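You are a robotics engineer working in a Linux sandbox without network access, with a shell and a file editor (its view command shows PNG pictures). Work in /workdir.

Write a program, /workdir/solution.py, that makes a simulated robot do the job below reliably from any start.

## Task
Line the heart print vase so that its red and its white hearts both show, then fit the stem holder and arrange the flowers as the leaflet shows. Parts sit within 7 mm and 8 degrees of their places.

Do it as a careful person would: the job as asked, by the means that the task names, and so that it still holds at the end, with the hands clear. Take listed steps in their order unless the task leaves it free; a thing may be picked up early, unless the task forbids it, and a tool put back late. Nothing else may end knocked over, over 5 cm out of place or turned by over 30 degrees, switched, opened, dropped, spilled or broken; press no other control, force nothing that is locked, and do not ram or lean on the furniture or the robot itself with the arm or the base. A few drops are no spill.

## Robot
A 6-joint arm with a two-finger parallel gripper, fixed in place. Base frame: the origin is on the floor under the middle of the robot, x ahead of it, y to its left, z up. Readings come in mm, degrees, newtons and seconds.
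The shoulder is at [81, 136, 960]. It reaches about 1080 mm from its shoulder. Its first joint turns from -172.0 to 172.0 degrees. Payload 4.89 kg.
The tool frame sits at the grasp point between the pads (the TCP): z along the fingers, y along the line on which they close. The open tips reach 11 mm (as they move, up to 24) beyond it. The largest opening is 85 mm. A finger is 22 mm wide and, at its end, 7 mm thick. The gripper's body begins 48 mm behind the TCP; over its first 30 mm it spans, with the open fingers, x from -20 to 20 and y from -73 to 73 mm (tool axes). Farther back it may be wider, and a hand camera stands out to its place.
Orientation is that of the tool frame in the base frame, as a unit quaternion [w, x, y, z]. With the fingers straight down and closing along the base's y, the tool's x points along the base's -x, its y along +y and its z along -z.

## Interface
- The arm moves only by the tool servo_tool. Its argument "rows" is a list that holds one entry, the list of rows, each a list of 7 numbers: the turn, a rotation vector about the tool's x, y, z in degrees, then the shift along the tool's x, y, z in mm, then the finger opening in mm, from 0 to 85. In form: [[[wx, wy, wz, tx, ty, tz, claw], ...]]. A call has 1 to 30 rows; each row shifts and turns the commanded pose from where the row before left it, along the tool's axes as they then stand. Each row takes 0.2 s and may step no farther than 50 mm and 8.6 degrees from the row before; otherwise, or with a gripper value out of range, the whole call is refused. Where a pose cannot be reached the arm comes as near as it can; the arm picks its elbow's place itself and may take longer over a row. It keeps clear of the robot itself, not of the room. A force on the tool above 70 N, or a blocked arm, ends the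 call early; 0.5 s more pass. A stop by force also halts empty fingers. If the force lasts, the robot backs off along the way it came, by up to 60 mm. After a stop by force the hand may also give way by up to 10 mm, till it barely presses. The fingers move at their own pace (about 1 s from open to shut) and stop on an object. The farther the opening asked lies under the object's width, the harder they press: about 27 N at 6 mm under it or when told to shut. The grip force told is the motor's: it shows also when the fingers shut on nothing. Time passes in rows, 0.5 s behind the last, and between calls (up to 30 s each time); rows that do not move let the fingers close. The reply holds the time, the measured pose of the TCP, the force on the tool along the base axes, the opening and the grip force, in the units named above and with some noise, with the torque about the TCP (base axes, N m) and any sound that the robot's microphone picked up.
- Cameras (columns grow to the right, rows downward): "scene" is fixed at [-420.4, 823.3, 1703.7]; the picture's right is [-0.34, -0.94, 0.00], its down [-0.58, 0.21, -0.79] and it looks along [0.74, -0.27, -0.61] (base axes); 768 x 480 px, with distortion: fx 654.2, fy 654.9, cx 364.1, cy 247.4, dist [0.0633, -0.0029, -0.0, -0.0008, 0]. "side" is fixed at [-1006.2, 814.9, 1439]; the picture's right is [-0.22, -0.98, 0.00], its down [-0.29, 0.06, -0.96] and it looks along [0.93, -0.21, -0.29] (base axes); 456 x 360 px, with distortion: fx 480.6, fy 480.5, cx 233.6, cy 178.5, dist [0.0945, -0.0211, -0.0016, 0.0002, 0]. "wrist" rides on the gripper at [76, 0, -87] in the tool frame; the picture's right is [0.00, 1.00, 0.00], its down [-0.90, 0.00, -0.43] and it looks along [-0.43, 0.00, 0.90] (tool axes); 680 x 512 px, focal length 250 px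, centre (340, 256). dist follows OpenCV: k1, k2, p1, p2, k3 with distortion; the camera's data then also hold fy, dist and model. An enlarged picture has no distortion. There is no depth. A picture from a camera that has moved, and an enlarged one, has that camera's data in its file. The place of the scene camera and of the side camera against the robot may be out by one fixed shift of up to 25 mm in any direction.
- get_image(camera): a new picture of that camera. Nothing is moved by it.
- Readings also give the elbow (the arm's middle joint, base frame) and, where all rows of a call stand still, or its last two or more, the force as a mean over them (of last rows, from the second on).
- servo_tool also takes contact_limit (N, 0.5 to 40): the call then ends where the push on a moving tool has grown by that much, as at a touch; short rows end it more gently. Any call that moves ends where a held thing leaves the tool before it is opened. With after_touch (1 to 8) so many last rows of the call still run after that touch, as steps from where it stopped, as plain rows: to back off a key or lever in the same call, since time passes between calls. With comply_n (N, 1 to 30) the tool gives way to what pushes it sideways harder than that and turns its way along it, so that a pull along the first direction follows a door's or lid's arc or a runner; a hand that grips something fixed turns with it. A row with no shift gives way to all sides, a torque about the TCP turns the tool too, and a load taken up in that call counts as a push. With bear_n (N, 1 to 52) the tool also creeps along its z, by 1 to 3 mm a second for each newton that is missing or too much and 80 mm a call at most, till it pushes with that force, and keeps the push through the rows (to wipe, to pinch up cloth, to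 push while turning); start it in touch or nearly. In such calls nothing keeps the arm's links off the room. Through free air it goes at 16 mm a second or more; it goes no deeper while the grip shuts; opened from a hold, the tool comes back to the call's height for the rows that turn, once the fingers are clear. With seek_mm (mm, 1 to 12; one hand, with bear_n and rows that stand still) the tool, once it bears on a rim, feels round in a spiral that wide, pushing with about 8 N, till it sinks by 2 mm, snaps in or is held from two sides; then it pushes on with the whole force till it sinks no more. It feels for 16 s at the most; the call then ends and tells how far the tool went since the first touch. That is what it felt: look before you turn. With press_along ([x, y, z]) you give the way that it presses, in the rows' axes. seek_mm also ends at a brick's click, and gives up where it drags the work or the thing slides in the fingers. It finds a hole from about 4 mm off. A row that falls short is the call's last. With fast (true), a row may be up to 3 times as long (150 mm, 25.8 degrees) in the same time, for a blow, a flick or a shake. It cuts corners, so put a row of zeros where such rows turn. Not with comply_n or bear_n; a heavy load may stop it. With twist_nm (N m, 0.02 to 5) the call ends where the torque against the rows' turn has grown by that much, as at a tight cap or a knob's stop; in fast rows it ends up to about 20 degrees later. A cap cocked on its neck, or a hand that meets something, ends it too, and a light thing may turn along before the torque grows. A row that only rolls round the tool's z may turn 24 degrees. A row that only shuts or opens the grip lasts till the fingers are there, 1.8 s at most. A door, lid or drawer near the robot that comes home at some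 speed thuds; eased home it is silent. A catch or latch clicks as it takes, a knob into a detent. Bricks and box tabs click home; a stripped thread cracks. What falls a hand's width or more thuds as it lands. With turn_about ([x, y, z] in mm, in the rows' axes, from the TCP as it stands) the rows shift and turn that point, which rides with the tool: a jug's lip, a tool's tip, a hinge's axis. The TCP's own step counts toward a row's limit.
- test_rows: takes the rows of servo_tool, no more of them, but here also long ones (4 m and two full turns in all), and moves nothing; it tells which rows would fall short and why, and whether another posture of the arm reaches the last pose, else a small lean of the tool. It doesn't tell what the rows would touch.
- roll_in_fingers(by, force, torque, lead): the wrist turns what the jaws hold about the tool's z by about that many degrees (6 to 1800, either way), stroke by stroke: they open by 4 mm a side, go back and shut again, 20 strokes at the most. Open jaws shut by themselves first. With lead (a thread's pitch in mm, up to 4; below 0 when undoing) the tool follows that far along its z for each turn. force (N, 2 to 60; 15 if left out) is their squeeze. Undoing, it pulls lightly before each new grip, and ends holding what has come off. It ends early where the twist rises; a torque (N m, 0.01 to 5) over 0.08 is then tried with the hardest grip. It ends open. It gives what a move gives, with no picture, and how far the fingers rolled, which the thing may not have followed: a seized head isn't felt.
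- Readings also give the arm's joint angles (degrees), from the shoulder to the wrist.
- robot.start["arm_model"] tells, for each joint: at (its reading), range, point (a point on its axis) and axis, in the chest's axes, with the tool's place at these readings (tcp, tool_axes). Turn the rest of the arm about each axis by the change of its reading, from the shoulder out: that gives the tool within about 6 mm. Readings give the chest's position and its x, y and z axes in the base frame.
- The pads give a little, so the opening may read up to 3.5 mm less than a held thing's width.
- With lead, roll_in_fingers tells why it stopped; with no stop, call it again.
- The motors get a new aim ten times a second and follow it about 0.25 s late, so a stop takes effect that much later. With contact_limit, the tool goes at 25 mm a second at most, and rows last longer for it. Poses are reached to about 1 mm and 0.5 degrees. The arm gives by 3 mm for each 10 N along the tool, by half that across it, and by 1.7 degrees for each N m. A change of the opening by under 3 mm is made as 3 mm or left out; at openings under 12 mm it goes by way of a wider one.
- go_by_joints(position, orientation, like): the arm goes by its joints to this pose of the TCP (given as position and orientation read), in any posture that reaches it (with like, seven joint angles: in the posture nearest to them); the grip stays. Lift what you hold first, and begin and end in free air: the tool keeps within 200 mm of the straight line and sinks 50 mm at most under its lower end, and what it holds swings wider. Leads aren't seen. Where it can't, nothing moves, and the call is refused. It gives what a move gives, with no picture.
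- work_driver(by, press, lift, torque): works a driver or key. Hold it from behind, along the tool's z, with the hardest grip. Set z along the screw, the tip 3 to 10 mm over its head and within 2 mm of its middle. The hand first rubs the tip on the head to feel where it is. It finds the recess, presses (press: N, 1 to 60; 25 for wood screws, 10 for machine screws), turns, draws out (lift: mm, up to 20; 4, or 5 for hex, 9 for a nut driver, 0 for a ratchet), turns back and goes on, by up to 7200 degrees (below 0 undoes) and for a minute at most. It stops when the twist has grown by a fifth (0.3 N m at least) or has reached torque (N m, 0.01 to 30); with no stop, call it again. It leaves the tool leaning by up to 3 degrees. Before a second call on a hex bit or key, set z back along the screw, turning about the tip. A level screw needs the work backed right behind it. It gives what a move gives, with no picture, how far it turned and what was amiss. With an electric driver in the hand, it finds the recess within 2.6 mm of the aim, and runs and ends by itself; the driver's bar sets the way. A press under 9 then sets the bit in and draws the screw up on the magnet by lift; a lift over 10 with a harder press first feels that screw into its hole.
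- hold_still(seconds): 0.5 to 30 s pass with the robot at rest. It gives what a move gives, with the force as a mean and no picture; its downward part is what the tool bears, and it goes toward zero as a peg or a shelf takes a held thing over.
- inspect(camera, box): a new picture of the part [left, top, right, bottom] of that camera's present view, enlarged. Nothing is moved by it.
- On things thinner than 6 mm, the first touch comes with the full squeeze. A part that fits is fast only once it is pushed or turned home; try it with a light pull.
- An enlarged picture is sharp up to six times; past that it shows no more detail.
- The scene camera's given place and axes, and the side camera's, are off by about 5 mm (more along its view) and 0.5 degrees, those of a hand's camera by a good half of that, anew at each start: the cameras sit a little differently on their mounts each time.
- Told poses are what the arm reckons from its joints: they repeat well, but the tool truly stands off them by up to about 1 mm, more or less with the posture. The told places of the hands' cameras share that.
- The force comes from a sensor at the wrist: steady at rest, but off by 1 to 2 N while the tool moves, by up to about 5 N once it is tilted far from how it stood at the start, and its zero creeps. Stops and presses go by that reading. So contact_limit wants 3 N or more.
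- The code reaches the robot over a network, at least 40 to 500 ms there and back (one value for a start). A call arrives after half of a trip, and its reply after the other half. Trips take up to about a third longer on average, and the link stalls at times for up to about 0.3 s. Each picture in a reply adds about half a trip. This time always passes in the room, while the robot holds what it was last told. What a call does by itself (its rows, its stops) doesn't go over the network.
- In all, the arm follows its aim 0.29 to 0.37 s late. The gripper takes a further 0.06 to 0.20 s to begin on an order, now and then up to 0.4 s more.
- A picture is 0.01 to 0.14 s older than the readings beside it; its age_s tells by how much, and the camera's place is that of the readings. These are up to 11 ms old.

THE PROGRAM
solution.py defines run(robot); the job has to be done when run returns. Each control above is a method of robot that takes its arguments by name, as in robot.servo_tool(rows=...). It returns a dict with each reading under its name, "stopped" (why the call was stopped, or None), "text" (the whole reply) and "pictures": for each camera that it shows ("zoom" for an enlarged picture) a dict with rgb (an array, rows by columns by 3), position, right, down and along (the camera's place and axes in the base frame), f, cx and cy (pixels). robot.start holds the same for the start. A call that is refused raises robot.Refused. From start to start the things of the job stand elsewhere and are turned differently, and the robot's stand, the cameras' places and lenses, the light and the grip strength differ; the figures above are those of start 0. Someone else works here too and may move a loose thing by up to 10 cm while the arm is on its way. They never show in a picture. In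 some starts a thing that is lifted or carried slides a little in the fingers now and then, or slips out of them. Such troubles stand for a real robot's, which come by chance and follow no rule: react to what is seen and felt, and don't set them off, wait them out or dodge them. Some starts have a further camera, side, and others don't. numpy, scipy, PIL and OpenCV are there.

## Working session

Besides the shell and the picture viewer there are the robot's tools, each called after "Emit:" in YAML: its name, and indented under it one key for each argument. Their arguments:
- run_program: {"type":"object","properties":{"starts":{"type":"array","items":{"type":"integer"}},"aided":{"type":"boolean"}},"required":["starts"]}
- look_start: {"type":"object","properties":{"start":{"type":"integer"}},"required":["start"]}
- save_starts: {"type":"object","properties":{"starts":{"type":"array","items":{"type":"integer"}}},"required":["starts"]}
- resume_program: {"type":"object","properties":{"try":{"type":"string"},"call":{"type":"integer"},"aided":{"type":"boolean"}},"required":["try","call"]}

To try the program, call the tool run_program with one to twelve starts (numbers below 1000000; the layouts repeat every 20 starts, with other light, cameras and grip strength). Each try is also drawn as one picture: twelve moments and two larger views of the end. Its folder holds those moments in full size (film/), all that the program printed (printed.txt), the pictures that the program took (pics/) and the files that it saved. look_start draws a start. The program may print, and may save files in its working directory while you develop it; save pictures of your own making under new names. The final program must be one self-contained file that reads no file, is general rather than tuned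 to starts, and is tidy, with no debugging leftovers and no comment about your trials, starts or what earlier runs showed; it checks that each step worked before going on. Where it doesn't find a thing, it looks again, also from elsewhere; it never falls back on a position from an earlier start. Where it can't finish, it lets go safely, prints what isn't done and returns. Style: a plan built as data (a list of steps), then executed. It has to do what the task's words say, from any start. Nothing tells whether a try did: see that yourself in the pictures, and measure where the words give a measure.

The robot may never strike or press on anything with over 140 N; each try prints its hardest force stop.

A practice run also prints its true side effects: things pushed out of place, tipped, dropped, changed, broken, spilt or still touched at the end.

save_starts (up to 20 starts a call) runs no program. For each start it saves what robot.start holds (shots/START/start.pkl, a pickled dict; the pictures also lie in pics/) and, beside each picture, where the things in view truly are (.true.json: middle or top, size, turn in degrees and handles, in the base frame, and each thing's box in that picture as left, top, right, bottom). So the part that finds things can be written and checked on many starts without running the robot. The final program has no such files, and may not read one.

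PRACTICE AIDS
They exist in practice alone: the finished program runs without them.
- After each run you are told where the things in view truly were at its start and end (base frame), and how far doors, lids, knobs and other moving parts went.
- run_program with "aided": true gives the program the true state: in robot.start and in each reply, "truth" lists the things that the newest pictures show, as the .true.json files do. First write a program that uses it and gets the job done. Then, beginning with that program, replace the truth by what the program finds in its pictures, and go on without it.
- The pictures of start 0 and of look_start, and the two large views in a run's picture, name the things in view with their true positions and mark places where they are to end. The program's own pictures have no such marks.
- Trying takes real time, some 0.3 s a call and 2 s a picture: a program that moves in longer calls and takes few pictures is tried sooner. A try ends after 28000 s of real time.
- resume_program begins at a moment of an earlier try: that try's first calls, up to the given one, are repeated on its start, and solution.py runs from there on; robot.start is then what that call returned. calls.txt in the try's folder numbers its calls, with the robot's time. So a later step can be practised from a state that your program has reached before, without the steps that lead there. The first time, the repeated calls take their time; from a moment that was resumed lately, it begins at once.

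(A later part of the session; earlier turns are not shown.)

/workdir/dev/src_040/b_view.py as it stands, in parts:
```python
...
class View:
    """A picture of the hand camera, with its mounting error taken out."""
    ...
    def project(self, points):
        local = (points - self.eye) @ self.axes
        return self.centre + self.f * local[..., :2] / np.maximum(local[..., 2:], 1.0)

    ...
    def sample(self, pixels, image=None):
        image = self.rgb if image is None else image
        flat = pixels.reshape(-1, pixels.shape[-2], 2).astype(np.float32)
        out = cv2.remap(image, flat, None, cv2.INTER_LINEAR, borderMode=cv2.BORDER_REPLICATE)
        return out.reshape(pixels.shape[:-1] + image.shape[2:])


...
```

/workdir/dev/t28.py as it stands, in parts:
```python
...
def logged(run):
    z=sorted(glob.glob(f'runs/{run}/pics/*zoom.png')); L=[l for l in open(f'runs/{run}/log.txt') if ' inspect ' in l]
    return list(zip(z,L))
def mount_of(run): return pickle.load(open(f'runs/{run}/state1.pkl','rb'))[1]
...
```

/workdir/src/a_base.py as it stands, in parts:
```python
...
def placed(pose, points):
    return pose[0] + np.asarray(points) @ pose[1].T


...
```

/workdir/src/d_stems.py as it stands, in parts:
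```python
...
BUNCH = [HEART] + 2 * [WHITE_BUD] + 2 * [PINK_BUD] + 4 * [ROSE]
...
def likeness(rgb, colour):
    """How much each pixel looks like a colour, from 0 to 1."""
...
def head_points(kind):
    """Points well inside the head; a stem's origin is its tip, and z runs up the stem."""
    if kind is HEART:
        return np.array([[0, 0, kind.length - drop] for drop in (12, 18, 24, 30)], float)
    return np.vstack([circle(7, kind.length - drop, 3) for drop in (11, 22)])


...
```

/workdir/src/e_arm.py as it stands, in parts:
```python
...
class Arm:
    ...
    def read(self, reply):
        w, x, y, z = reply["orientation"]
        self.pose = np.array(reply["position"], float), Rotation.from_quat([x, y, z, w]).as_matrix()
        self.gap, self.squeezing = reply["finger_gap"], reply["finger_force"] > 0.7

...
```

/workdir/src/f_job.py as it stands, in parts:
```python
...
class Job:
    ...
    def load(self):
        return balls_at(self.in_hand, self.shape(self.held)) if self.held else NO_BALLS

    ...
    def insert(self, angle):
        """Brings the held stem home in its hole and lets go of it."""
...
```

```bash
cd /workdir && cat src/b_view.py src/c_parts.py
```

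```text
# ---------------------------------------------------------------- pictures

class View:
    """A picture of the hand camera, with its mounting error taken out."""

    def __init__(self, picture, mount, tool):
        axes = np.column_stack([picture["right"], picture["down"], picture["along"]])
        self.told = np.array(picture["position"], float), Rotation.from_matrix(axes).as_matrix()
        self.tool = tool
        self.f = picture["f"]
        self.centre = np.array([picture["cx"], picture["cy"]]) - 0.5
        self.rgb = cv2.GaussianBlur(np.asarray(picture["rgb"], np.float32), (0, 0), 0.7)
        self.remount(mount)

    def remount(self, mount):
        self.eye, self.axes = compose(self.told, mount)

    def only(self, colour):
        """The same view, dark but for what looks like a colour."""
        other = copy.copy(self)
        other.rgb = self.rgb * likeness(self.rgb, colour)[..., None]
        return other

    def project(self, points):
        local = (points - self.eye) @ self.axes
        return self.centre + self.f * local[..., :2] / np.maximum(local[..., 2:], 1.0)

    def scale(self, point):
        """Pixels for each mm at a point."""
        return self.f / ((point - self.eye) @ self.axes[:, 2])

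    def inside(self, pixels):
        height, width = self.rgb.shape[:2]
        return np.all((pixels > 1) & (pixels < [width - 2, height - 2]), axis=-1)

    def sample(self, pixels, image=None):
        image = self.rgb if image is None else image
        flat = pixels.reshape(-1, pixels.shape[-2], 2).astype(np.float32)
        out = cv2.remap(image, flat, None, cv2.INTER_LINEAR, borderMode=cv2.BORDER_REPLICATE)
        return out.reshape(pixels.shape[:-1] + image.shape[2:])


class Grid:
    """A square of level ground round a point, in which things are searched for."""

    def __init__(self, middle, half, step):
        self.step = step
        ticks = np.arange(-half, half + step / 2, step)
        x, y = np.meshgrid(middle[0] + ticks, middle[1] + ticks)
        self.points = np.stack([x, y, 0 * x], -1)

    def flatten(self, view, z, image=None):
        """The picture laid out on the plane at height z, and where it covers that plane."""
        pixels = view.project(self.points + z * UP)
        return view.sample(pixels, image), view.inside(pixels)

    def ring_sum(self, field, radius, width, waves):
        """Mean of a complex field round a ring, weighted by exp(-i waves angle)."""
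        size = int((radius + 3 * width) / self.step)
        y, x = np.mgrid[-size:size + 1, -size:size + 1] * self.step
        kernel = np.exp(-0.5 * ((np.hypot(x, y) - radius) / width) ** 2)
        kernel = kernel / kernel.sum() * np.exp(-1j * waves * np.arctan2(y, x))

        def correlate(a, b):
            return cv2.filter2D(np.float32(a), -1, np.float32(b), borderType=cv2.BORDER_CONSTANT)

        return (correlate(field.real, kernel.real) - correlate(field.imag, kernel.imag)
                + 1j * (correlate(field.real, kernel.imag) + correlate(field.imag, kernel.real)))

    def read_at(self, score, offset):
        """For each cell, the score at an offset from it."""
        shift = np.column_stack([np.eye(2), -offset[:2] / self.step])
        return cv2.warpAffine(np.float32(score), shift, score.shape[::-1])

    def best_pattern(self, scores, offsets, yaws):
        """The yaw and the cell at which the scores, each read at its offset, add up to most."""
        def best_at(yaw):
            total = sum(map(self.read_at, scores, offsets @ turn(yaw * UP).T))
            return total.max(), yaw, np.unravel_index(total.argmax(), total.shape)

        return max(map(best_at, yaws), key=lambda found: found[0])[1:]

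    def peaks(self, score, count, apart):
        """The best separate cells, as (row and column, ground point)."""
        tops = np.argwhere((score == ndimage.maximum_filter(score, int(2 * apart / self.step) | 1))
                           & (score > 0))
        order = np.argsort(-score[tuple(tops.T)])[:count]
        return [(tuple(tops[i]), self.points[tuple(tops[i])]) for i in order]


def rim_score(grid, view, z, radius):
    """How well edges follow a level circle of this radius and height, about each cell."""
    flat, seen = grid.flatten(view, z)
    flat = np.log(flat + 25)
    slope = cv2.Sobel(flat, -1, 1, 0) + 1j * cv2.Sobel(flat, -1, 0, 1)
    field = (slope ** 2).mean(-1) * seen
    field /= np.abs(field) + 0.05
    return grid.ring_sum(field, radius, max(1.2, grid.step), 2).real


def outline(view, pose, cloud, count):
    """Points and tangents along the outline of a convex body, in the body's frame."""
    pixels = view.project(placed(pose, cloud))
    order = cv2.convexHull(pixels.astype(np.float32), returnPoints=False)[:, 0]
    order = np.append(order, order[0])
    along = np.append(0, np.cumsum(np.linalg.norm(np.diff(pixels[order], axis=0), axis=1)))
    stations = np.linspace(0, along[-1], count, endpoint=False)
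    side = np.searchsorted(along, stations, "right") - 1
    sides = cloud[order[side + 1]] - cloud[order[side]]
    share = (stations - along[side]) / (along[side + 1] - along[side])
    return cloud[order[side]] + share[:, None] * sides, unit(sides)


def ring_edge(radius, centre, count):
    points = circle(radius, 0, count)
    return points + centre, unit(np.cross(UP, points))


def join_edges(edges):
    return tuple(np.concatenate(column) for column in zip(*edges))


def match_edges(view, pose, edges, reach):
    """For each model point the nearest clear edge across it, within `reach` mm.

    Gives the points, the edges' pixels, the normals, and which points found an edge.
    """
    points, tangents = edges
    pixels = view.project(placed(pose, points))
    keep = view.inside(pixels)
    points, pixels = points[keep], pixels[keep]
    if len(points) == 0:
        return points, pixels, pixels, np.zeros(0, bool)
    along = unit(view.project(placed(pose, points + 0.2 * tangents[keep])) - pixels)
    normals = along[:, ::-1] * [1, -1]
    span = max(2.5, reach * view.scale(placed(pose, points.mean(0))))
    steps = np.arange(-span - 1, span + 1.01, 0.5)
    line = pixels[:, None] + steps[:, None] * normals[:, None]
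    profile = np.log(sum(view.sample(line + k * along[:, None]) for k in (-1.2, 0, 1.2)) / 3 + 30)
    strength = np.linalg.norm(profile[:, 4:] - profile[:, :-4], axis=-1)
    steps = steps[2:-2]
    middle = strength[:, 1:-1]
    crest = (middle >= strength[:, :-2]) & (middle > strength[:, 2:]) & (middle > 0.035)
    worth = crest * np.minimum(middle, 0.2) * np.exp(-(steps[1:-1] / span) ** 2)
    rows, best = np.arange(len(points)), worth.argmax(1) + 1
    a, b, c = (strength[rows, best + k] for k in (-1, 0, 1))
    offset = steps[best] + 0.25 * np.clip((a - c) / np.minimum(a - 2 * b + c, -1e-6), -1, 1)
    return points, pixels + offset[:, None] * normals, normals, worth.max(1) > 0


def misfit(view, pose, match):
    """Distances in mm between matched edges and the model."""
    points, pixels, normals, found = match
    points = placed(pose, points)
    return (((view.project(points) - pixels) * normals).sum(1) / view.scale(points))[found]


def moved(pose, delta):
    return pose[0] + delta[:3], turn(delta[3:]) @ pose[1]


def fit(views, model, pose, slack, reaches=(4, 2.5, 1.5, 1, 0.7)):
    """Fits a model's edges to pictures.

    `slack` is how far the pose may be expected to be off: three shifts, three turns.
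    Gives the pose and the share of the model's points that lie on an edge.
    """
    slack, delta = np.asarray(slack, float), np.zeros(6)
    for reach in reaches:
        now = moved(pose, delta * slack)
        matches = [match_edges(v, now, model(v, now), reach) for v in views]

        def residuals(d):
            trial = moved(pose, d * slack)
            gaps = np.concatenate([misfit(v, trial, m) for v, m in zip(views, matches)])
            return np.append(np.sign(gaps) * np.sqrt(np.log1p((4 * gaps / reach) ** 2)), d)

        delta = least_squares(residuals, delta, max_nfev=12).x
    pose = moved(pose, delta * slack)
    good = sum((np.abs(misfit(v, pose, m)) < max(0.4, 0.8 / v.scale(pose[0]))).sum()
               for v, m in zip(views, matches))
    return pose, good / max(60, sum(len(m[0]) for m in matches))


# ---------------------------------------------------------------- vase, liner and holder

def vase_edges(view, pose):
    """The vase's origin is the middle of its rim."""
    return join_edges([ring_edge(VASE_RADIUS, 0 * UP, 90), ring_edge(VASE_BORE, 0 * UP, 90)])


def lip_centre(view, rim):
    """The middle of the vase's rim from the dark line on its near lip, and how clear that line is."""
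    middles = Grid(rim, 6, 0.2).points + (TABLE + LIP_HEIGHT) * UP
    rays = heading(bearing(view.eye - rim) + np.arange(-84, 85, 3))
    grey = np.log(view.rgb.mean(2) + 20)
    inner, line, outer = (view.sample(view.project(middles[..., None, :] + radius * rays), grey)
                          for radius in LIP_RADIUS + np.array([-1.5, 0, 1.5]))
    darker = (np.clip(np.minimum(inner, outer) - line, -0.1, 0.4)
              + 0.25 * np.clip(inner + outer - 2 * line, -0.1, 0.8))
    score = ndimage.gaussian_filter(darker.mean(-1), 1)
    best = np.unravel_index(score.argmax(), score.shape)
    return np.append(middles[best][:2], TABLE + VASE_HEIGHT), score[best]


def heart_print(view, rims):
    """The share of small red specks on a vase whose rim would have its middle at each point."""
    r, g, b = np.moveaxis(view.rgb + 4, -1, 0)
    size = int(15 * view.scale(np.reshape(rims, (-1, 3)).mean(0))) | 1
    specks = ramp(cv2.morphologyEx((r - 1.3 * np.maximum(g, b)) / (r + 30), cv2.MORPH_TOPHAT,
                                   np.ones((size, size), np.uint8)), 0.08, 0.2)
    specks = cv2.blur(specks, (size, size))
    spots = [view.project(rims + point) for z in (-130, -100, -70) for point in circle(20, z, 5)]
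    return np.mean([np.minimum(view.sample(spot, specks), 0.3) * view.inside(spot) for spot in spots], 0)


def vase_guesses(grid, views, z, count):
    rim = sum(rim_score(grid, v, z, VASE_RADIUS - 1.5) for v in views)
    hearts = np.mean([heart_print(v, grid.points + z * UP) for v in views], 0)
    return [(point + z * UP, LEVEL) for _, point in grid.peaks(rim * hearts ** 2, count, 25)]


def liner_outline(view, pose, width=2 * LINER_RADIUS):
    """The liner's origin is the middle of its upper rim; a grip narrows it along its y."""
    cloud = np.vstack([circle(LINER_RADIUS, 0, 90), circle(LINER_RADIUS, -LINER_HEIGHT, 90)])
    return outline(view, pose, cloud * [1, width / (2 * LINER_RADIUS), 1], 160)


def liner_edges(view, pose, width=2 * LINER_RADIUS):
    rim, tangents = ring_edge(LINER_RADIUS, 0 * UP, 60)
    return join_edges([liner_outline(view, pose, width),
                       (rim * [1, width / (2 * LINER_RADIUS), 1], tangents)])


def holder_edges(view, pose):
    flange = np.vstack([circle(FLANGE_RADIUS - inset, z, 72)
                        for inset, z in ((2, 0), (0.6, -0.6), (0, -2), (0, -FLANGE_THICK))])
    mouths = join_edges([ring_edge(HOLE_MOUTH, centre, 16) for centre in circle(MOUTH_RING, 0, 8)])
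    knob = np.vstack([circle(KNOB_RADIUS + 1, 0, 24), circle(KNOB_RADIUS + 1, KNOB_HEIGHT, 24)])
    cover = cv2.convexHull(view.project(placed(pose, knob)).astype(np.float32))
    clear = np.array([cv2.pointPolygonTest(cover, tuple(pixel), False) < 0
                      for pixel in view.project(placed(pose, mouths[0]))])
    return join_edges([(mouths[0][clear], mouths[1][clear]), outline(view, pose, flange, 72),
                       ring_edge(KNOB_MOUTH, KNOB_HEIGHT * UP, 16)])


def hole_pattern(grid, view, z):
    """Strength and phase of a ring of eight dark holes about each cell."""
    grey = view.rgb.mean(2)
    size = int(13 * view.scale(grid.points.mean((0, 1)) + z * UP)) | 1
    around = cv2.morphologyEx(grey, cv2.MORPH_CLOSE,
                              cv2.getStructuringElement(cv2.MORPH_ELLIPSE, (size, size)))
    dark, seen = grid.flatten(view, z, np.minimum((around - grey) / (around + 20), 0.3))
    return grid.ring_sum(dark * seen + 0j, HOLE_RING, 2.5, 8)


def holder_guesses(grid, views, z, count):
    holes = sum(hole_pattern(grid, v, z) for v in views)
    rim = sum(rim_score(grid, v, z - 2, FLANGE_RADIUS) for v in views)
    score = np.abs(holes) * ndimage.maximum_filter(np.maximum(rim, 0), int(4 / grid.step) | 1)
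    return [(point + z * UP, turn(UP * -np.degrees(np.angle(holes[cell])) / 8))
            for cell, point in grid.peaks(score, count, 30)]


def rim_guesses(grid, views, z, radius, count):
    score = sum(rim_score(grid, v, z, radius) for v in views)
    return [(point + z * UP, LEVEL) for _, point in grid.peaks(score, count, 25)]


def calibrate(views, holder):
    """The camera's mounting error and the holder's pose, from several views of the holder."""
    apart = [fit([v], holder_edges, holder_guesses(Grid(holder[0], 70, 0.7), [v], holder[0][2], 1)[0],
                 (5, 5, 5, 1, 1, 5))[0] for v in views]
    matches = []
    for view, pose in zip(views, apart):
        steps = np.round(turn_of(holder[1] @ pose[1].T)[2] / 45)
        pose = pose[0], pose[1] @ turn(45 * steps * UP)
        matches.append(match_edges(view, pose, holder_edges(view, pose), 0.7))

    def unpack(x):
        return (x[:3], turn(x[3:6])), (holder[0] + x[6:9], turn(x[9] * UP) @ holder[1])

    def residuals(x):
        mount, pose = unpack(x)
        for view in views:
            view.remount(mount)
        gaps = np.concatenate([misfit(v, pose, m) for v, m in zip(views, matches)])
        return np.concatenate([0.1 * gaps / 0.4, x[:3] / 3, x[3:6] / 0.3, [x[8] / 0.3]])

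    best = least_squares(residuals, np.zeros(10), loss="soft_l1")
    return *unpack(best.x), np.median(np.abs(residuals(best.x)[:-7])) * 4
```

```bash
cd /workdir && cat src/e_arm.py
```

```text
# ---------------------------------------------------------------- the arm

class Trouble(Exception):
    """Something did not go as it should; the step may be tried again."""


class Slipped(Trouble):
    """The held thing has left the fingers."""


def apart(a, b):
    """About how far the hand and its load move between two poses."""
    return np.linalg.norm(a[0] - b[0]) + 100 * np.linalg.norm(a[1] - b[1])


def finger_reach(opening):
    """How far the finger tips stand beyond the tool's origin."""
    return np.interp(opening, [20, 40, 60, 75, 85], [24, 23, 20, 15.5, 11])


def hand_boxes(opening):
    """Fingers, body, wrist and camera as boxes in the hand, for y >= 0: low and high corners."""
    tip, y = finger_reach(opening), opening / 2
    return np.array([
        [(-11, y, tip - 38), (11, y + 8, tip)],
        [(-14, y, tip - 52), (14, y + 22, tip - 37)],
        [(-20, -70, -65), (20, y / 2 + 48, tip - 46)],
        [(-20, -70, -92), (20, 68, -52)],
        [(-38, -70, -170), (38, 42, -98)],
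        [(-60, -70, -300), (60, 60, -170)],
        [(-55, -70, -123), (-30, 14, -81)],
        [(64, -70, -118), (100, 14, -82)],
        [(36, -70, -128), (70, 7, -100)]], np.float32).transpose(1, 0, 2)


NO_BALLS = np.zeros((0, 4))


def balls(points, radius):
    points = np.reshape(points, (-1, 3))
    return np.column_stack([points, np.full(len(points), radius)])


def balls_at(pose, shape):
    return np.column_stack([placed(pose, shape[:, :3]), shape[:, 3]])


def tube_balls(radius, height):
    """A cylinder that hangs from its origin."""
    return np.vstack([balls(circle(radius - 7, z, 16), 8) for z in (-6, 6 - height)]
                     + [balls(circle(radius / 2.2, -7, 6), 8)]
                     + [balls(z * UP, radius) for z in np.arange(-radius, radius - height, -25)])


def holder_balls():
    return np.vstack([balls(circle(41, -4, 16), 6), balls(circle(22, -7, 8), 8),
                      balls(circle(27, 8 - HOLDER_DEPTH, 12), 9), balls(9 * UP, 13)])


def block_balls():
    """The block's top, about the middle of its holes' floor."""
    x, y = np.meshgrid(np.linspace(-91, 91, 13), np.linspace(-78, 78, 11))
    return balls(np.stack([x, y, np.full(x.shape, BLOCK_HEIGHT - BLOCK_FLOOR - 12)], -1), 12)


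def stem_balls(kind):
    stick = balls(np.arange(2, kind.length - 30, 9)[:, None] * UP, 2.5)
    if kind is HEART:
        lobes = [[x, 0, kind.length - drop]
                 for x, drop in ((15, 12), (-15, 12), (0, 15), (8, 24), (-8, 24), (0, 33))]
        return np.vstack([stick, balls(lobes, 10)])
    return np.vstack([stick, balls((kind.length - kind.head + 3) * UP, kind.head),
                      balls((kind.length - 30) * UP, 11)])


def room(positions, axes, opening, obstacles, held=NO_BALLS):
    """For each pose of the tool, the least distance from the hand and its load to the obstacles."""
    near = np.linalg.norm(obstacles[:, None, :3] - positions[::3], axis=-1).min(1) < 360
    obstacles = obstacles[near]
    local = np.float32((obstacles[:, :3] - positions[:, None]) @ axes)[:, :, None]
    to_load = np.linalg.norm(local - np.float32(held[:, :3]), axis=-1) - held[:, 3]
    local[..., 1] = np.abs(local[..., 1])
    low, high = hand_boxes(opening)
    outside = np.maximum(low - local, local - high)
    to_hand = np.linalg.norm(np.maximum(outside, 0), axis=-1) + np.minimum(outside.max(-1), 0)
    gaps = np.concatenate([to_hand, to_load], -1).min(-1) - obstacles[:, 3]
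    return gaps.min(-1, initial=100.0)


def lowest(positions, axes, opening, held=NO_BALLS):
    """For each pose of the tool, the height of the lowest point of the hand and its load."""
    low, high = hand_boxes(opening)
    up = axes[:, 2]
    hand = np.minimum(up[:, None, ::2] * low[:, ::2], up[:, None, ::2] * high[:, ::2]).sum(-1)
    hand -= np.abs(up[:, 1:2]) * high[:, 1]
    load = up @ held[:, :3].T - held[:, 3]
    return positions[:, 2] + np.hstack([hand, load]).min(1)


class Arm:
    """Straight moves, the grip and the hand camera."""

    def __init__(self, robot):
        self.robot = robot
        self.opening = 85.0
        self.mount = np.zeros(3), LEVEL
        self.read(robot.start)
        picture = robot.get_image(camera="wrist")["pictures"]["wrist"]
        self.lens = View(picture, self.mount, self.pose)
        self.camera = compose(invert(self.pose), self.lens.told)
        model = robot.start["arm_model"]
        point, axis = np.array(model["point"], float), np.array(model["axis"], float)
        self.shoulder = point[0] + robot.start["chest position"]
        self.side_step = (point[6] - point[0]) @ axis[1]
        self.wrist_length = abs((point[6] - point[4]) @ axis[5])
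        self.tool_length = abs((model["tcp"] - point[5]) @ axis[6])
        self.length = sum(np.linalg.norm(np.cross(point[b] - point[a], axis[1]))
                          for a, b in ((1, 3), (3, 4)))

    def read(self, reply):
        w, x, y, z = reply["orientation"]
        self.pose = np.array(reply["position"], float), Rotation.from_quat([x, y, z, w]).as_matrix()
        self.gap, self.squeezing = reply["finger_gap"], reply["finger_force"] > 0.7

    def spare_reach(self, positions, axes):
        """How much farther the arm could stretch at each pose; below zero where it can't go."""
        wrist = positions - self.tool_length * axes[..., 2] - self.shoulder
        out = np.maximum(np.hypot(wrist[..., 0], wrist[..., 1]), self.side_step + 1)
        side = heading(90 + np.degrees(np.arctan2(wrist[..., 1], wrist[..., 0])
                                       - np.arcsin(self.side_step / out)))
        link = unit(np.cross(axes[..., 2], side))
        stretch = np.linalg.norm(wrist - self.side_step * side - self.wrist_length * link, axis=-1)
        sound = (np.abs((axes[..., 2] * side).sum(-1)) < 0.95) & ((axes[..., 0] * link).sum(-1) < 0.97)
        return np.where(sound, self.length - stretch, -100.0)

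    def send(self, rows, **options):
        """Runs rows, and tells whether they ended at a touch."""
        for first in range(0, len(rows), 30):
            batch = [[*map(float, row), float(self.opening)] for row in rows[first:first + 30]]
            reply = self.robot.servo_tool(rows=[batch], **options)
            self.read(reply)
            stopped = reply["stopped"]
            if stopped and "left the tool" in stopped:
                raise Slipped("it slipped out of the fingers")
            if stopped and options:
                return True
            if stopped or any(name.startswith("out of reach") for name in reply):
                raise Trouble(f"the arm did not get there ({stopped or 'out of reach'})")
        return False

    def move(self, *poses, step=40.0, **options):
        rows, at = [], self.pose
        for pose in poses:
            count = int(max(np.linalg.norm(pose[0] - at[0]) / step,
                            np.linalg.norm(turn_of(pose[1] @ at[1].T)) / 7)) + 1
            for after in zip(*between(at, pose, np.arange(1, count + 1) / count)):
                shift, axes = compose(invert(at), after)
                rows.append([*turn_of(axes), *shift])
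                at = after
        return self.send(rows, **options)

    def shift(self, by, **options):
        return self.move(shifted(self.pose, by), **options)

    def feel(self, by, force=3.0, step=4.0):
        """Shifts gently, and tells whether something was touched on the way."""
        return self.shift(by, step=step, contact_limit=force)

    def settle(self, pose, point=(0, 0, 0)):
        """Goes to a pose so that a point of the hand ends as near to its place as can be."""
        for _ in range(2):
            if np.linalg.norm(turn_of(pose[1] @ self.pose[1].T)) > 0.7:
                self.move(pose, step=20)
        for near in (0.6, 0.7, 0.8, 1.0):
            error = placed(pose, point) - placed(self.pose, point)
            if np.linalg.norm(error) < near:
                break
            self.shift(error, step=20)

    def grip(self, opening):
        self.opening = min(opening, 85.0)
        for _ in range(3):
            with contextlib.suppress(Slipped):
                self.send([np.zeros(6)] * 3)
                return

    def eye_pose(self, tool):
        return compose(compose(tool, self.camera), self.mount)

    def look(self, points):
        """An enlarged picture of the part of the hand camera's view that holds the points."""
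        self.lens.eye, self.lens.axes = self.eye_pose(self.pose)
        whole = np.array(self.lens.rgb.shape[1::-1])
        pixels = np.clip(self.lens.project(points), 0, whole)
        low, high = pixels.min(0), pixels.max(0)
        size = whole * np.clip(((high - low) / whole).max(), 1 / 6, 1)
        corner = np.clip((low + high - size) / 2, 0, whole - size)
        box = [int(round(edge)) for edge in (*corner, *(corner + size))]
        picture = self.robot.inspect(camera="wrist", box=box)["pictures"]["zoom"]
        return View(picture, self.mount, self.pose)

    def viewpoint(self, target, azimuth, tilt, distance, aside):
        """The tool's pose from which the camera has the target well clear of the fingers."""
        axes = leaning(azimuth, tilt)
        sight = unit(axes @ self.camera[1] @ [aside, -0.12, 1])
        return target - distance * sight - axes @ self.camera[0], axes

    def route(self, goal, obstacles, held):
        """Poses to pass on a short, clear way to the goal, found by growing ways from both ends."""
        def leeway(way):
            return np.minimum(room(*way, self.opening, obstacles, held),
                              lowest(*way, self.opening, held) - TABLE - BLOCK_HEIGHT)

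        def clear(a, b):
            way = between(a, b, np.linspace(0, 1, int(apart(a, b) / 9) + 2))
            needed = np.min([np.minimum(margin, gap - 1 + 0.2 * np.linalg.norm(way[0] - end, axis=1))
                             for end, gap in zip(ends[0], gaps)], 0)
            return (self.spare_reach(*way).min() >= least_reach
                    and all((leeway((way[0][k::-step], way[1][k::-step])) >= needed[k::-step]).all()
                            for k, step in ((-1, 5), (-1, 1))))

        def wander(pose, other):
            out = heading(bearing(pose[0]))
            spread = random.choice((15, 35, 70))
            axes = between(pose, other, [random.choice((0, 0, 0.3, 1))])[1][0]
            return (pose[0] + spread * (random.normal(size=3) + 0.5 * UP),
                    turn(np.cross(out, UP) * random.choice((0, 0, spread / 4))) @ axes)

        def shortened(way):
            way = [way[0]] + [pose for a, b in itertools.pairwise(way)
                              for pose in zip(*between(a, b, [0.25, 0.5, 0.75, 1]))]
            kept, at = [way[0]], 0
            while at < len(way) - 1:
                at = next((k for k in range(len(way) - 1, at + 1, -1) if clear(way[at], way[k])), at + 1)
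                kept.append(way[at])
            return kept

        start, random = self.pose, np.random.default_rng(0)
        ends = between(start, goal, [0, 1])
        gaps, least_reach = leeway(ends), min(8.0, self.spare_reach(*ends).min() - 1)
        if self.spare_reach(*goal) < -5:
            raise Trouble("that is out of reach")
        trees, found = ([[start]], [[goal]]), []
        for count in range(3000):
            margin = max(5.0, 18 - count / 60) if not found else margin
            if count == 0 and clear(start, goal):
                return [goal]
            mine, theirs = trees[count % 2], trees[1 - count % 2]
            way = mine[random.integers(len(mine))]
            pose = wander(way[-1], theirs[0][0])
            if not (clear(pose, pose) and clear(way[-1], pose)):
                continue
            mine.append(way + [pose])
            other = min(theirs, key=lambda w: apart(w[-1], pose))
            if clear(pose, other[-1]):
                whole = mine[-1] + other[::-1]
                found.append(shortened(whole[::-1] if count % 2 else whole))
            if len(found) == 4:
                break
        if not found:
            raise Trouble("no clear way was found")
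        return min(found, key=lambda way: sum(apart(a, b) for a, b in itertools.pairwise(way)))[1:]
```

```bash
cd /workdir && ls; ls dev | tr '\n' ' '; echo; cat dev/t28.py | head -60; cat dev/dbg.py | head -80
```

```text
build.sh
dev
pics
resume.sh
runs
shots
solution.py
src
start0
v
dbg.py e1.py e2.py e3.py e4.py e5.py ed.py fake.py kin.py ld.py lib0.py mont.py ok.py plan_test.py res.py src_020 src_032 src_036 src_039 src_040 study.py summ.py t1.py t10.py t11.py t12.py t13.py t14.py t15.py t16.py t17.py t18.py t19.py t2.py t20.py t21.py t22.py t23.py t24.py t25.py t26.py t27.py t28.py t29.py t3.py t30.py t31.py t32.py t33.py t34.py t35.py t36.py t37.py t38.py t39.py t4.py t40.py t41.py t42.py t5.py t6.py t7.py t8.py t9.py x1.py x2.py x3.py x4.py x5.py x6.py 
import sys; sys.path.insert(0,'dev')
from ld import *
src(globals())
def logged(run):
    z=sorted(glob.glob(f'runs/{run}/pics/*zoom.png')); L=[l for l in open(f'runs/{run}/log.txt') if ' inspect ' in l]
    return list(zip(z,L))
def mount_of(run): return pickle.load(open(f'runs/{run}/state1.pkl','rb'))[1]
if __name__=='__main__':
    run,*calls=sys.argv[1:]
    print(*[f for f,l in logged(run) if l.split()[0] in calls])


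# ================= development wrapper (not part of the final program)
import pickle as _pk, sys as _sys, time as _time, traceback as _tb
np.set_printoptions(precision=1, suppress=True, linewidth=200)
_LOG=open('log.txt','w'); _N=[0]; _TRUTH=[None]; _ALL=[]
def _log(*a): print(*a,file=_LOG,flush=True)
def _caller():
    f=_sys._getframe(2); out=[]
    while f:
        n=f.f_code.co_name
        if not n.startswith('_') and n not in('run','<module>','send','move','shift','<listcomp>','w') and 'self' in f.f_locals: out.append(n)
        f=f.f_back
    return '<'.join(out[:3])
class _Robot:
    def __init__(s,r): s.r=r; s.start=r.start; s.Refused=r.Refused
    def __getattr__(s,n):
        def w(**k):
            _N[0]+=1; l=getattr(s.r,n)(**k)
            if 'truth' in l and l['truth']:
                _TRUTH[0]=l['truth']; _ALL.append((_N[0],l['truth'])); _pk.dump(_ALL,open('truths.pkl','wb'))
            if 'position' in l:
                _log(f"{_N[0]:3d} {l['clock']:6.1f} {_caller():34s}",len(k['rows'][0]) if 'rows' in k else n,np.array(l['position']),'F',np.array(l['force']),'g',l['finger_gap'],l['finger_force'],(l['stopped'] or '')[:70],l.get('sound','') or '',*[x for x in l if x.startswith('out of')])
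            else: _log(f"{_N[0]:3d}        {_caller():34s}",n,k.get('box',''))
            return l
        return w
def _true(name,near=None):
    ts=[t for t in (_TRUTH[0] or []) if name in t['name'] and 'centre' in t]
    if near is not None: ts=sorted(ts,key=lambda t:np.linalg.norm(np.array(t['centre'])-near))[:1]
    return [(t['centre'],t['yaw'],t['tilt'],t['foot_top_z']) for t in ts]
def _wrap(owner,name,show):
    old=owner[name] if isinstance(owner,dict) else getattr(owner,name)
    def w(*a,**k):
        t=_time.process_time(); r=old(*a,**k); t=_time.process_time()-t
        _log('       >',name,show(r,*a),f'({t:.1f}s)' if t>.5 else ''); return r
    if isinstance(owner,dict): owner[name]=w
    else: setattr(owner,name,w)
_G=globals()
_wrap(_G,'fit',lambda r,v,m,p,*a:f'{getattr(m,"func",m).__name__} {r[0][0]} d{r[0][0]-p[0]} turn{turn_of(r[0][1]@p[1].T)} q={r[1]:.2f}')
_wrap(_G,'trace',lambda r,v,s,k,e,sw:f'{k.name} end{s[1].T@(r[0]-s[0])} head{s[1].T@(r[1]-s[0])} seen={r[2]:.2f}')
_wrap(_G,'calibrate',lambda r,*a:f'mount {r[0][0]} {turn_of(r[0][1])} holder {r[1][0]} err {r[2]:.2f}')
_wrap(_G,'find_block',lambda r,*a:f"{r[0][0]} yaw {bearing(r[0][1][:,0]):.0f} {' '.join(f'{k.name[0]}{r[2][h]:.2f}' for h,k in r[1].items())}")
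_wrap(Arm,'route',lambda r,*a:' '.join(str(p[0].round()) for p in r))
_wrap(Job,'best_turn',lambda r,*a:f'yaw {bearing(r[:,0]):.0f}')
def _held(r,j,*a):
    p=compose(j.arm.pose,j.in_hand); k=getattr(j.held,'kind',None)
    mid=placed(p,k.length/2*UP) if k else p[0]
    return f'in hand {j.in_hand[0]} axis {j.in_hand[1][:,2]*57.3} | at {p[0]} mid {mid} true {_true(k.name if k else j.held.name.split()[-1],mid)}'
_wrap(_G,'neck_shift',lambda r,*a:f'{r:.1f}'); _wrap(Job,'tip_seen',lambda r,j,*a:f'{r[0][0]-placed(j.arm.pose,j.in_hand[0])}'); _wrap(_G,'heart_print',lambda r,*a:f'{r.max():.2f}'); _wrap(Job,'see_held_stem',_held); _wrap(Job,'see_held_part',_held)
_wrap(_G,'lip_centre',lambda r,v,p:f'{r[0]} d{r[0]-p} {r[1]:.2f}'); _wrap(Job,'push_in',lambda r,*a:f'depth {r:.1f}')
_wrap(Job,'nest',lambda r,j,p,*a:f'in at {placed(j.arm.pose,j.in_hand[0])-p[0]}')
_wrap(Job,'take_stem',lambda r,j,k,a:f'{k.name} lean {angle_between(-j.in_hand[1][:,2],UP):.0f}'); _wrap(_G,'presence',lambda r,v,p,*a:f'{r:.2f} {p[0]} {p[1][:,2]}'); _wrap(Job,'best_grasp',lambda r,*a:f'{np.array(r)}'); _wrap(Job,'is_planted',lambda r,*a:f'{r}'); _wrap(Job,'is_lined',lambda r,*a:f'{r}'); _wrap(Job,'is_seated',lambda r,j:f'{r} {j.holder.pose[0]-j.vase.pose[0]}')
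_T0=_time.time()
def _state(j):
    d={k:v for k,v in j.__dict__.items() if k not in('robot','arm')}
    def enc(v):
        if isinstance(v,Part): return ('part',v.name,{k:x for k,x in v.__dict__.items() if k not in('edges','guesses')})
        if isinstance(v,Stem): return ('stem',v.kind.name,{k:x for k,x in v.__dict__.items() if k!='kind'})
        if isinstance(v,list): return ('list',[enc(x) for x in v])
        return ('raw',v)
    return {k:enc(v) for k,v in d.items()},j.arm.mount,j.arm.opening
def _restore(j,st):
    def dec(e,old=None):
        if e[0]=='part': old.__dict__.update(e[2]); return old
        if e[0]=='stem': x=Stem({k.name:k for k in BUNCH}[e[1]],None,0); x.__dict__.update(e[2]); return x
        if e[0]=='list': return [dec(x) for x in e[1]]
        return e[1]
    for k,e in st[0].items(): setattr(j,k,dec(e,getattr(j,k,None)))
    j.arm.mount,j.arm.opening=st[1:]
_RESUME=[None]
def _step(i,f):
    def w(j,*a):
        if _RESUME[0] is not None: _restore(j,_pk.loads(_RESUME[0])); _RESUME[0]=None
        if j.held is None: _pk.dump(_state(j),open(f'state{i}.pkl','wb'))
        _log(f'=== step {i} {f.__name__} {[getattr(x,"name",x) for x in a]} after call {_N[0]} wall {_time.time()-_T0:.0f}s cpu {_time.process_time():.0f}s')
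        try: return f(j,*a)
        except Exception as e: _log('!!!',repr(e)); raise
    return w
PLAN=[(n,_step(i,f),a) for i,(n,f,a) in enumerate(PLAN)]
_run=run
```

```bash
cd /workdir && ls runs | tail -14 | tr '\n' ' '; echo; R=$(ls runs | grep '^042' | grep 93 | head -1); echo $R; grep -n -B3 -A3 'is_planted False' runs/$R/log.txt | cut -c1-170; cat dev/ld.py; tail -30 dev/t42.py
```

```text
041_start4 041_start74 042_start82 042_start83 042_start84 042_start85 042_start86 042_start87 042_start88 042_start89 042_start90 042_start91 042_start92 042_start93 
042_start93
531-222  318.0 grip<let_go<insert                 3 [ 545.3  622.5 1039.2] F [0.8 0.6 1.1] g 48.4 0.1  
532-223  319.7 let_go<insert<plant                4 [ 556.7  613.9 1081.8] F [1.5 0.1 1.2] g 48.4 0.1  
533-224        look<is_planted<plant              inspect [217, 98, 442, 268]
534:       > is_planted False 
535-!!! Trouble('the red rose is not seen in its hole')
536-225  321.3 grip<recover                       3 [ 556.7  614.  1081.8] F [1.3 0.  1.4] g 48.4 0.0  
537-226  323.0 grip<recover                       3 [ 556.7  614.  1081.8] F [1.4 0.2 0.4] g 68.4 0.1  
import glob,pickle,sys,time
import numpy as np
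np.set_printoptions(precision=2, suppress=True, linewidth=170)
def src(g,pat='src/[a-e]_*.py'):
    for f in sorted(glob.glob('/workdir/'+pat)): exec(compile(open(f).read(),f,'exec'),g)
def datasets():
    for f in sorted(glob.glob('/workdir/runs/013_*/data.pkl')):
        d=pickle.load(open(f,'rb')); d['name']=f.split('/')[-2]; yield d
def tr(d,n): return [t for k,t in d['truth'].items() if k[0]==n]
NOM=(np.zeros(3),np.eye(3))
import cv2
def draw(view,pose,edges,col=(0,255,0),im=None):
    im=np.ascontiguousarray(view.rgb[:,:,::-1].astype(np.uint8)) if im is None else im
    P=pose[0]+edges[0]@pose[1].T
    for u in view.project(P): cv2.circle(im,(int(round(u[0]*16)),int(round(u[1]*16))),12,col,-1,cv2.LINE_AA,4)
    return im
def sheet(ims,cols,out='/workdir/v/a.png',sc=1):
    h=max(i.shape[0] for i in ims); w=max(i.shape[1] for i in ims)
    ims=[np.pad(i if i.ndim==3 else np.dstack([i]*3),((0,h-i.shape[0]),(0,w-i.shape[1]),(0,0))) for i in ims]
    while len(ims)%cols: ims.append(np.zeros_like(ims[0]))
    m=np.vstack([np.hstack(ims[i:i+cols]) for i in range(0,len(ims),cols)])
    cv2.imwrite(out,cv2.resize(m,None,fx=sc,fy=sc,interpolation=cv2.INTER_AREA) if sc!=1 else m)
import json
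def load(f):
    d=json.load(open(f[:-4]+'.json')); d['rgb']=np.ascontiguousarray(cv2.imread(f)[:,:,::-1]); return d
def pics(run): return sorted(glob.glob(f'/workdir/runs/{run}*/pics/*zoom.png'))
import sys; sys.path.insert(0,'dev')
from t30 import *
found=pickle.load(open('/tmp/lying.pkl','rb')); ly=[[],[]]; pos=[]; neg=[]
for d in drops('038'):
    p,_,err=found[d['name']]; k=d['kind']; ly[int(err<15)].append(presence(d['views'],p,k,0)); S=d['state'][0]; H=S['holder'][2]['pose']; B=S['block'][1]
    vis=lambda q:all(v.inside(v.project(placed(q,110*UP))) for v in d['views'])
    for K,s in d['stems']:
        if s['state'] in('waiting','planted') and vis(s['pose']): pos.append(presence(d['views'],s['pose'],K,35))
        if s['state']=='fallen':
            q=placed(B,BLOCK_HOLES[s['source']]),B[1]; neg.append(presence(d['views'],q,K,37))
    for K,a in ARRANGEMENT:
        q=Hole.of(H,a).rest_pose(H[1][:,0])
        if all(np.linalg.norm(s['pose'][0]-q[0])>5 for _,s in d['stems'] if s['pose'] is not None) and vis(q): neg.append(presence(d['views'],q,K,33))
np.set_printoptions(precision=2)
print(np.sort(ly[0]),np.sort(ly[1])); print(len(pos),np.sort(pos)[:14]); print(len(neg),np.sort(neg)[-14:])
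```

```bash
cd /workdir && cat > dev/t43.py <<'E'
# head colours in all is_planted / see_standing pictures: the middle of the picture's head found from the saved states
import sys,re,os; sys.path.insert(0,'dev')
from t28 import *
from scipy.spatial.transform import Rotation as Ro
out=[]
for run in sorted(os.path.basename(r) for r in glob.glob('runs/04[02]_*')):
    try: mount=mount_of(run)
    except Exception: continue
    L=open(f'runs/{run}/log.txt').read().splitlines()
    files=dict((l.split()[0],f) for f,l in logged(run))
    step=None
    for l in L:
        m=re.match(r'=== step (\d+) ',l)
        if m: step=int(m.group(1))
        if ' inspect ' in l and ('is_planted' in l or 'see_standing<take' in l) and step>4:
            try: S0=pickle.load(open(f'runs/{run}/state{step}.pkl','rb'))[0]; S1=pickle.load(open(f'runs/{run}/state{step+1}.pkl','rb'))[0]
            except Exception: continue
            for a,b in zip(S0['stems'][1],S1['stems'][1]):
                if a[2]['state']=='waiting' and b[2]['state']=='planted':
                    K={k.name:k for k in BUNCH}[a[1]]; pose=b[2]['pose'] if 'is_planted' in l else a[2]['pose']
                    v=View(load(files[l.split()[0]]),mount,None)
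                    out.append((run,l.split()[0],'P' if 'is_planted' in l else 'S',K.colour,v.sample(v.project(placed(pose,head_points(K))))))
pickle.dump(out,open('/tmp/heads.pkl','wb'))
for w in 'PS':
  for c in('red','pink','white'):
    o=[x for x in out if x[2]==w and x[3]==c]
    red=np.array([likeness(x[4],'red').mean() for x in o]); pink=np.array([likeness(x[4],'pink').mean() for x in o])
    print(w,c,len(o),'red',np.sort(red)[[0,1,2,3,-3,-2,-1]],'pink',np.sort(pink)[[0,1,2,3,-3,-2,-1]])
    if c=='red':
        for i in np.argsort(red)[:3]: print('   ',o[i][:2],o[i][4].round().astype(int).tolist())
E
python3 dev/t43.py
```

```text
P red 46 red [0.5  0.59 0.71 0.76 1.   1.   1.  ] pink [0.   0.   0.   0.   0.32 0.43 0.5 ]
    ('042_start92', '243') [[12, 3, 2], [11, 4, 4], [49, 5, 6], [5, 1, 1], [19, 3, 2], [30, 5, 5]]
    ('042_start90', '227') [[15, 3, 3], [7, 2, 3], [43, 7, 7], [9, 1, 1], [32, 3, 2], [33, 5, 5]]
    ('042_start93', '274') [[14, 2, 2], [14, 1, 0], [32, 6, 7], [6, 1, 1], [13, 2, 2], [15, 2, 1]]
P pink 24 red [0.   0.   0.   0.   0.19 0.19 0.2 ] pink [0.83 0.83 0.83 0.84 1.   1.   1.  ]
P white 24 red [0. 0. 0. 0. 0. 0. 0.] pink [0. 0. 0. 0. 0. 0. 0.]
S red 180 red [0.83 0.83 0.83 0.85 1.   1.   1.  ] pink [0.   0.   0.   0.   0.17 0.17 0.17]
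    ('040_start79', '201') [[45, 8, 11], [5, 0, 0], [88, 13, 17], [76, 10, 13], [74, 13, 17], [52, 8, 10]]
    ('042_start83', '193') [[12, 4, 2], [60, 4, 6], [82, 11, 14], [75, 6, 6], [123, 16, 21], [120, 14, 19]]
    ('040_start79', '182') [[7, 1, 1], [54, 6, 9], [49, 6, 9], [55, 5, 6], [86, 9, 15], [84, 9, 13]]
S pink 92 red [0.   0.   0.   0.   0.22 0.23 0.26] pink [0.79 0.8  0.82 0.83 1.   1.   1.  ]
S white 94 red [0. 0. 0. 0. 0. 0. 0.] pink [0. 0. 0. 0. 0. 0. 0.]
```

```bash
cd /workdir && cat > dev/t44.py <<'E'
import sys; sys.path.insert(0,'dev')
from t28 import *
out=pickle.load(open('/tmp/heads.pkl','rb'))
for name,f in (('1',lambda x:x),('3',lambda x:3*x),('5',lambda x:5*x),('norm',lambda x:100*x/(x.max(-1,keepdims=True)+5))):
    res=[]
    for c in('red','pink','white'):
        m=[]
        for x in out:
            if x[3]!=c: continue
            s={'red':likeness(f(x[4]),'red').mean(),'pink':likeness(f(x[4]),'pink').mean(),'white':0.3}
            m.append(s.pop(c)-max(s.values()))
        res.append(f'{c} {np.sort(m)[:4]}')
    print(name,*res)
E
python3 dev/t44.py
```

```text
1 red [0.   0.16 0.39 0.46] pink [0.49 0.5  0.52 0.53] white [0.3 0.3 0.3 0.3]
3 red [0.33 0.54 0.57 0.58] pink [0.11 0.19 0.33 0.37] white [0.3 0.3 0.3 0.3]
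5 red [0.54 0.59 0.61 0.65] pink [0.06 0.13 0.29 0.33] white [0.3 0.3 0.3 0.3]
norm red [0.62 0.62 0.63 0.7 ] pink [0.09 0.22 0.35 0.44] white [0.3 0.3 0.3 0.3]
```

```bash
cd /workdir && cat > dev/t44.py <<'E'
import sys; sys.path.insert(0,'dev')
from t28 import *
out=pickle.load(open('/tmp/heads.pkl','rb'))
for name,f,w in (('2',lambda x:2*x,lambda x:None),('1w',lambda x:x,lambda x:x[:,0]+1),('2w',lambda x:2*x,lambda x:x[:,0]+1),('3w',lambda x:3*x,lambda x:x[:,0]+1),('mean2',lambda x:2*x.mean(0,keepdims=True),lambda x:None),('mean3',lambda x:3*x.mean(0,keepdims=True),lambda x:None)):
    res=[]
    for c in('red','pink','white'):
        m=[]
        for x in out:
            if x[3]!=c: continue
            s={k:np.average(likeness(f(x[4]),k),weights=w(x[4])) for k in('red','pink')}; s['white']=0.3
            m.append(s.pop(c)-max(s.values()))
        res.append(f'{c} {np.sort(m)[:4]}')
    print(name,*res)
E
python3 dev/t44.py
```

```text
2 red [0.14 0.52 0.53 0.53] pink [0.21 0.27 0.38 0.41] white [0.3 0.3 0.3 0.3]
1w red [0.46 0.52 0.52 0.63] pink [0.53 0.54 0.55 0.57] white [0.3 0.3 0.3 0.3]
2w red [0.51 0.64 0.64 0.67] pink [0.48 0.51 0.52 0.53] white [0.3 0.3 0.3 0.3]
3w red [0.56 0.65 0.67 0.68] pink [0.47 0.5  0.51 0.52] white [0.3 0.3 0.3 0.3]
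mean2 red [0.7 0.7 0.7 0.7] pink [0.7 0.7 0.7 0.7] white [0.3 0.3 0.3 0.3]
mean3 red [0.7 0.7 0.7 0.7] pink [0.7 0.7 0.7 0.7] white [0.3 0.3 0.3 0.3]
```

```bash
cd /workdir && sed -i "s/if a\[2\]\['state'\]=='waiting' and b/if a[2]['state'] in (('waiting','lost') if 'is_planted' in l else ('waiting',)) and b/" dev/t43.py && python3 dev/t43.py | head -4 && python3 dev/t44.py | tail -3
```

```text
P red 48 red [0.49 0.5  0.59 0.71 1.   1.   1.  ] pink [0.   0.   0.   0.   0.43 0.5  0.5 ]
    ('042_start93', '224') [[23, 4, 4], [10, 6, 5], [19, 3, 3], [9, 3, 1], [4, 2, 2], [34, 7, 7]]
    ('042_start92', '243') [[12, 3, 2], [11, 4, 4], [49, 5, 6], [5, 1, 1], [19, 3, 2], [30, 5, 5]]
    ('042_start90', '227') [[15, 3, 3], [7, 2, 3], [43, 7, 7], [9, 1, 1], [32, 3, 2], [33, 5, 5]]
3w red [0.49 0.56 0.65 0.67] pink [0.47 0.5  0.51 0.52] white [0.3 0.3 0.3 0.3]
mean2 red [0.5 0.7 0.7 0.7] pink [0.7 0.7 0.7 0.7] white [0.3 0.3 0.3 0.3]
mean3 red [0.7 0.7 0.7 0.7] pink [0.7 0.7 0.7 0.7] white [0.3 0.3 0.3 0.3]
```

```bash
cd /workdir && cp -r src dev/src_042 && cat dev/ed.py && for f in src/*.py; do awk -v f=$(basename $f) 'length>100{print f":"NR":"length": "$0}' $f; done
```

```text
import re
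class Ed:
    def __init__(s,name): s.p=f'src/{name}.py'; s.s=open(s.p).read()
    def rep(s,a,b,n=1):
        assert s.s.count(a)==n,(s.s.count(a),a)
        s.s=s.s.replace(a,b); s.save()
    def meth(s,name,new):
        m=re.search(r'^    def %s\(.*?(?=^    def |^    # ---- |^    @|^\n\n# -----|^\n\n?\S|\Z)'%name,s.s,re.S|re.M)
        s.s=s.s[:m.start()]+(new.strip('\n')+'\n\n' if new else '')+s.s[m.end():]; s.save()
    def func(s,name,new):
        m=re.search(r'^def %s\(.*?(?=^\S|\Z)'%name,s.s,re.S|re.M)
        s.s=s.s[:m.start()]+(new.strip('\n')+'\n\n\n' if new else '')+s.s[m.end():]; s.save()
    def save(s): open(s.p,'w').write(re.sub(r'\n{4,}','\n\n\n',s.s))
c_parts.py:9:102:     """The middle of the vase's rim from the dark line on its near lip, and how clear that line is."""
c_parts.py:30:105:     return np.mean([np.minimum(view.sample(spot, specks), 0.3) * view.inside(spot) for spot in spots], 0)
c_parts.py:88:102:     apart = [fit([v], holder_edges, holder_guesses(Grid(holder[0], 70, 0.7), [v], holder[0][2], 1)[0],
d_stems.py:62:101:     shares = {"red": likeness(rgb, "red").mean(), "pink": likeness(rgb, "pink").mean(), "white": 0.3}
d_stems.py:120:105:         shares.append(np.mean(view.sample(view.project(stick), image) * view.inside(view.project(stick)))
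d_stems.py:163:104:         fits.append(fit([view], heart_edges, guess, (1.5, 1.5, 0.4, 1.5, 1.5, 15), (6, 4, 2.5, 1.5, 1)))
d_stems.py:231:104:     rgb = view.sample(view.project(points[:, None] + np.linspace(-1.2, 1.2, 9)[:, None] * side)).mean(1)
e_arm.py:133:103:         sound = (np.abs((axes[..., 2] * side).sum(-1)) < 0.95) & ((axes[..., 0] * link).sum(-1) < 0.97)
e_arm.py:216:101:             needed = np.min([np.minimum(margin, gap - 1 + 0.2 * np.linalg.norm(way[0] - end, axis=1))
e_arm.py:234:105:                 at = next((k for k in range(len(way) - 1, at + 1, -1) if clear(way[at], way[k])), at + 1)
f_job.py:74:102:                           tube_balls(LINER_RADIUS, LINER_HEIGHT), [z + LINER_HEIGHT for z in grounds])
f_job.py:90:105:                          + [balls_at(pose, self.liner.shape) for pose in self.spare_liners] + [NO_BALLS])
f_job.py:124:103:                                       distance + farther + 70 * bool(self.held), 0.6 * bool(self.held))
f_job.py:135:107:             pose = (660 - 40 * (attempt % 3)) * heading(azimuth) + (TABLE + 400) * UP, leaning(azimuth, 15)
f_job.py:159:103:             guesses.sort(key=lambda guess: -fit(views, part.edges, guess, (3, 3, 0.5, 0.1, 0.1, 3))[1])
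f_job.py:189:107:                 pose, quality = fit(views, part.edges, self.like_before(part, guess), slack, (2, 1.2, 0.8))
f_job.py:204:103:             if self.refit(part, [self.view(target, 70 if part is self.holder else 110)], part.heights):
f_job.py:213:102:             guess = find_block(*self.overview(attempt - 1), known, yaws)[0] if attempt else self.block
f_job.py:223:105:         """Searches for a stem that has left the fingers: in its old hole, its new one, or lying flat."""
f_job.py:229:114:                 self.view(middle, 230, side, tilt, 380) for side, tilt in ((-35, 15), (0, 0), (35, 15), (0, 35))])
f_job.py:230:113:             lying = (("lying", find_lying(grid, views, kind, z), 0, 0.58) for z in (TABLE, TABLE + BLOCK_HEIGHT))
f_job.py:232:101:                 surplus, state, pose = max(((presence(views, pose, kind, sunk) - needed, state, pose)
f_job.py:233:113:                                             for state, pose, sunk, needed in places), key=lambda found: found[0])
f_job.py:259:108:             self.spare_liners = [pose for pose in self.liners(grid, views) if not self.is_pink(views, pose)]
f_job.py:260:102:             close = [self.view(self.holder.pose[0], 70, side, tilt, distance) for side, tilt, distance
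f_job.py:319:102:             edges, plain, slack[5] = partial(liner_edges, width=self.arm.gap), view.only("pink"), 0.02
f_job.py:368:101:             if not slid and self.held is self.holder:   # its firm grip is steadier than the pictures
f_job.py:438:104:         """The holder's axes on the vase: the heart as square to the robot as the hand's room allows."""
f_job.py:446:111:                 obstacles = np.vstack([obstacles, balls_at(hole.stem_pose(holder[1][:, 0]), stem_balls(kind))])
f_job.py:459:102:                          lowest(*way, opening) - stem[0][2] + 14], 0).reshape(len(choices), -1).min(1)
f_job.py:462:107:             eyes = np.array([self.arm.eye_pose(shifted(pose, sight * stem[1][:, 2]))[0] for pose in poses])
f_job.py:474:109:         return self.rank_grasps(kind, hole.stem_pose(across), azimuths, leans, (hole.depth + 18) * hole.axis,
f_job.py:480:106:             azimuths = bearing(stem.pose[1][:, 2]) + np.array([0] if stem.kind is HEART else [0, -20, 20])
f_job.py:502:103:             pose, quality = fit_heart(view, stem.pose, (0, -4, 4) if stem.state == "planted" else (0,))
f_job.py:512:111:         if seen < 0.7 or head_colour(view, stem.pose, kind) != kind.colour or np.linalg.norm(found - foot) > 8:
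f_job.py:523:105:         """Shuts the fingers, which are already about its head, on a stem; tells whether they hold it."""
f_job.py:551:108:         """Takes a fallen stem of a kind or else draws the nearest from the block, as its hole calls for."""
f_job.py:598:106:         found, seen = self.tip_seen(self.arm.look(np.vstack([around(pose[0], 1.7 * swing), neck])), swing)
f_job.py:637:102:             view = self.arm.look(np.vstack([placed(self.holder.pose, circle(FLANGE_RADIUS + 4, 0, 8)),
f_job.py:705:106:         """Looks whether a stem stands in its hole; red heads tell by themselves, others need the stem."""
f_job.py:719:106:             self.travel(shifted(grasp_pose(heart.pose, HEART, azimuth, 31), 45 * UP), 2 * HEART.head + 10)
f_job.py:725:101:             self.arm.settle(shifted(grasp_pose(heart.pose, HEART, wanted + 90 + error, 31), 45 * UP))
```

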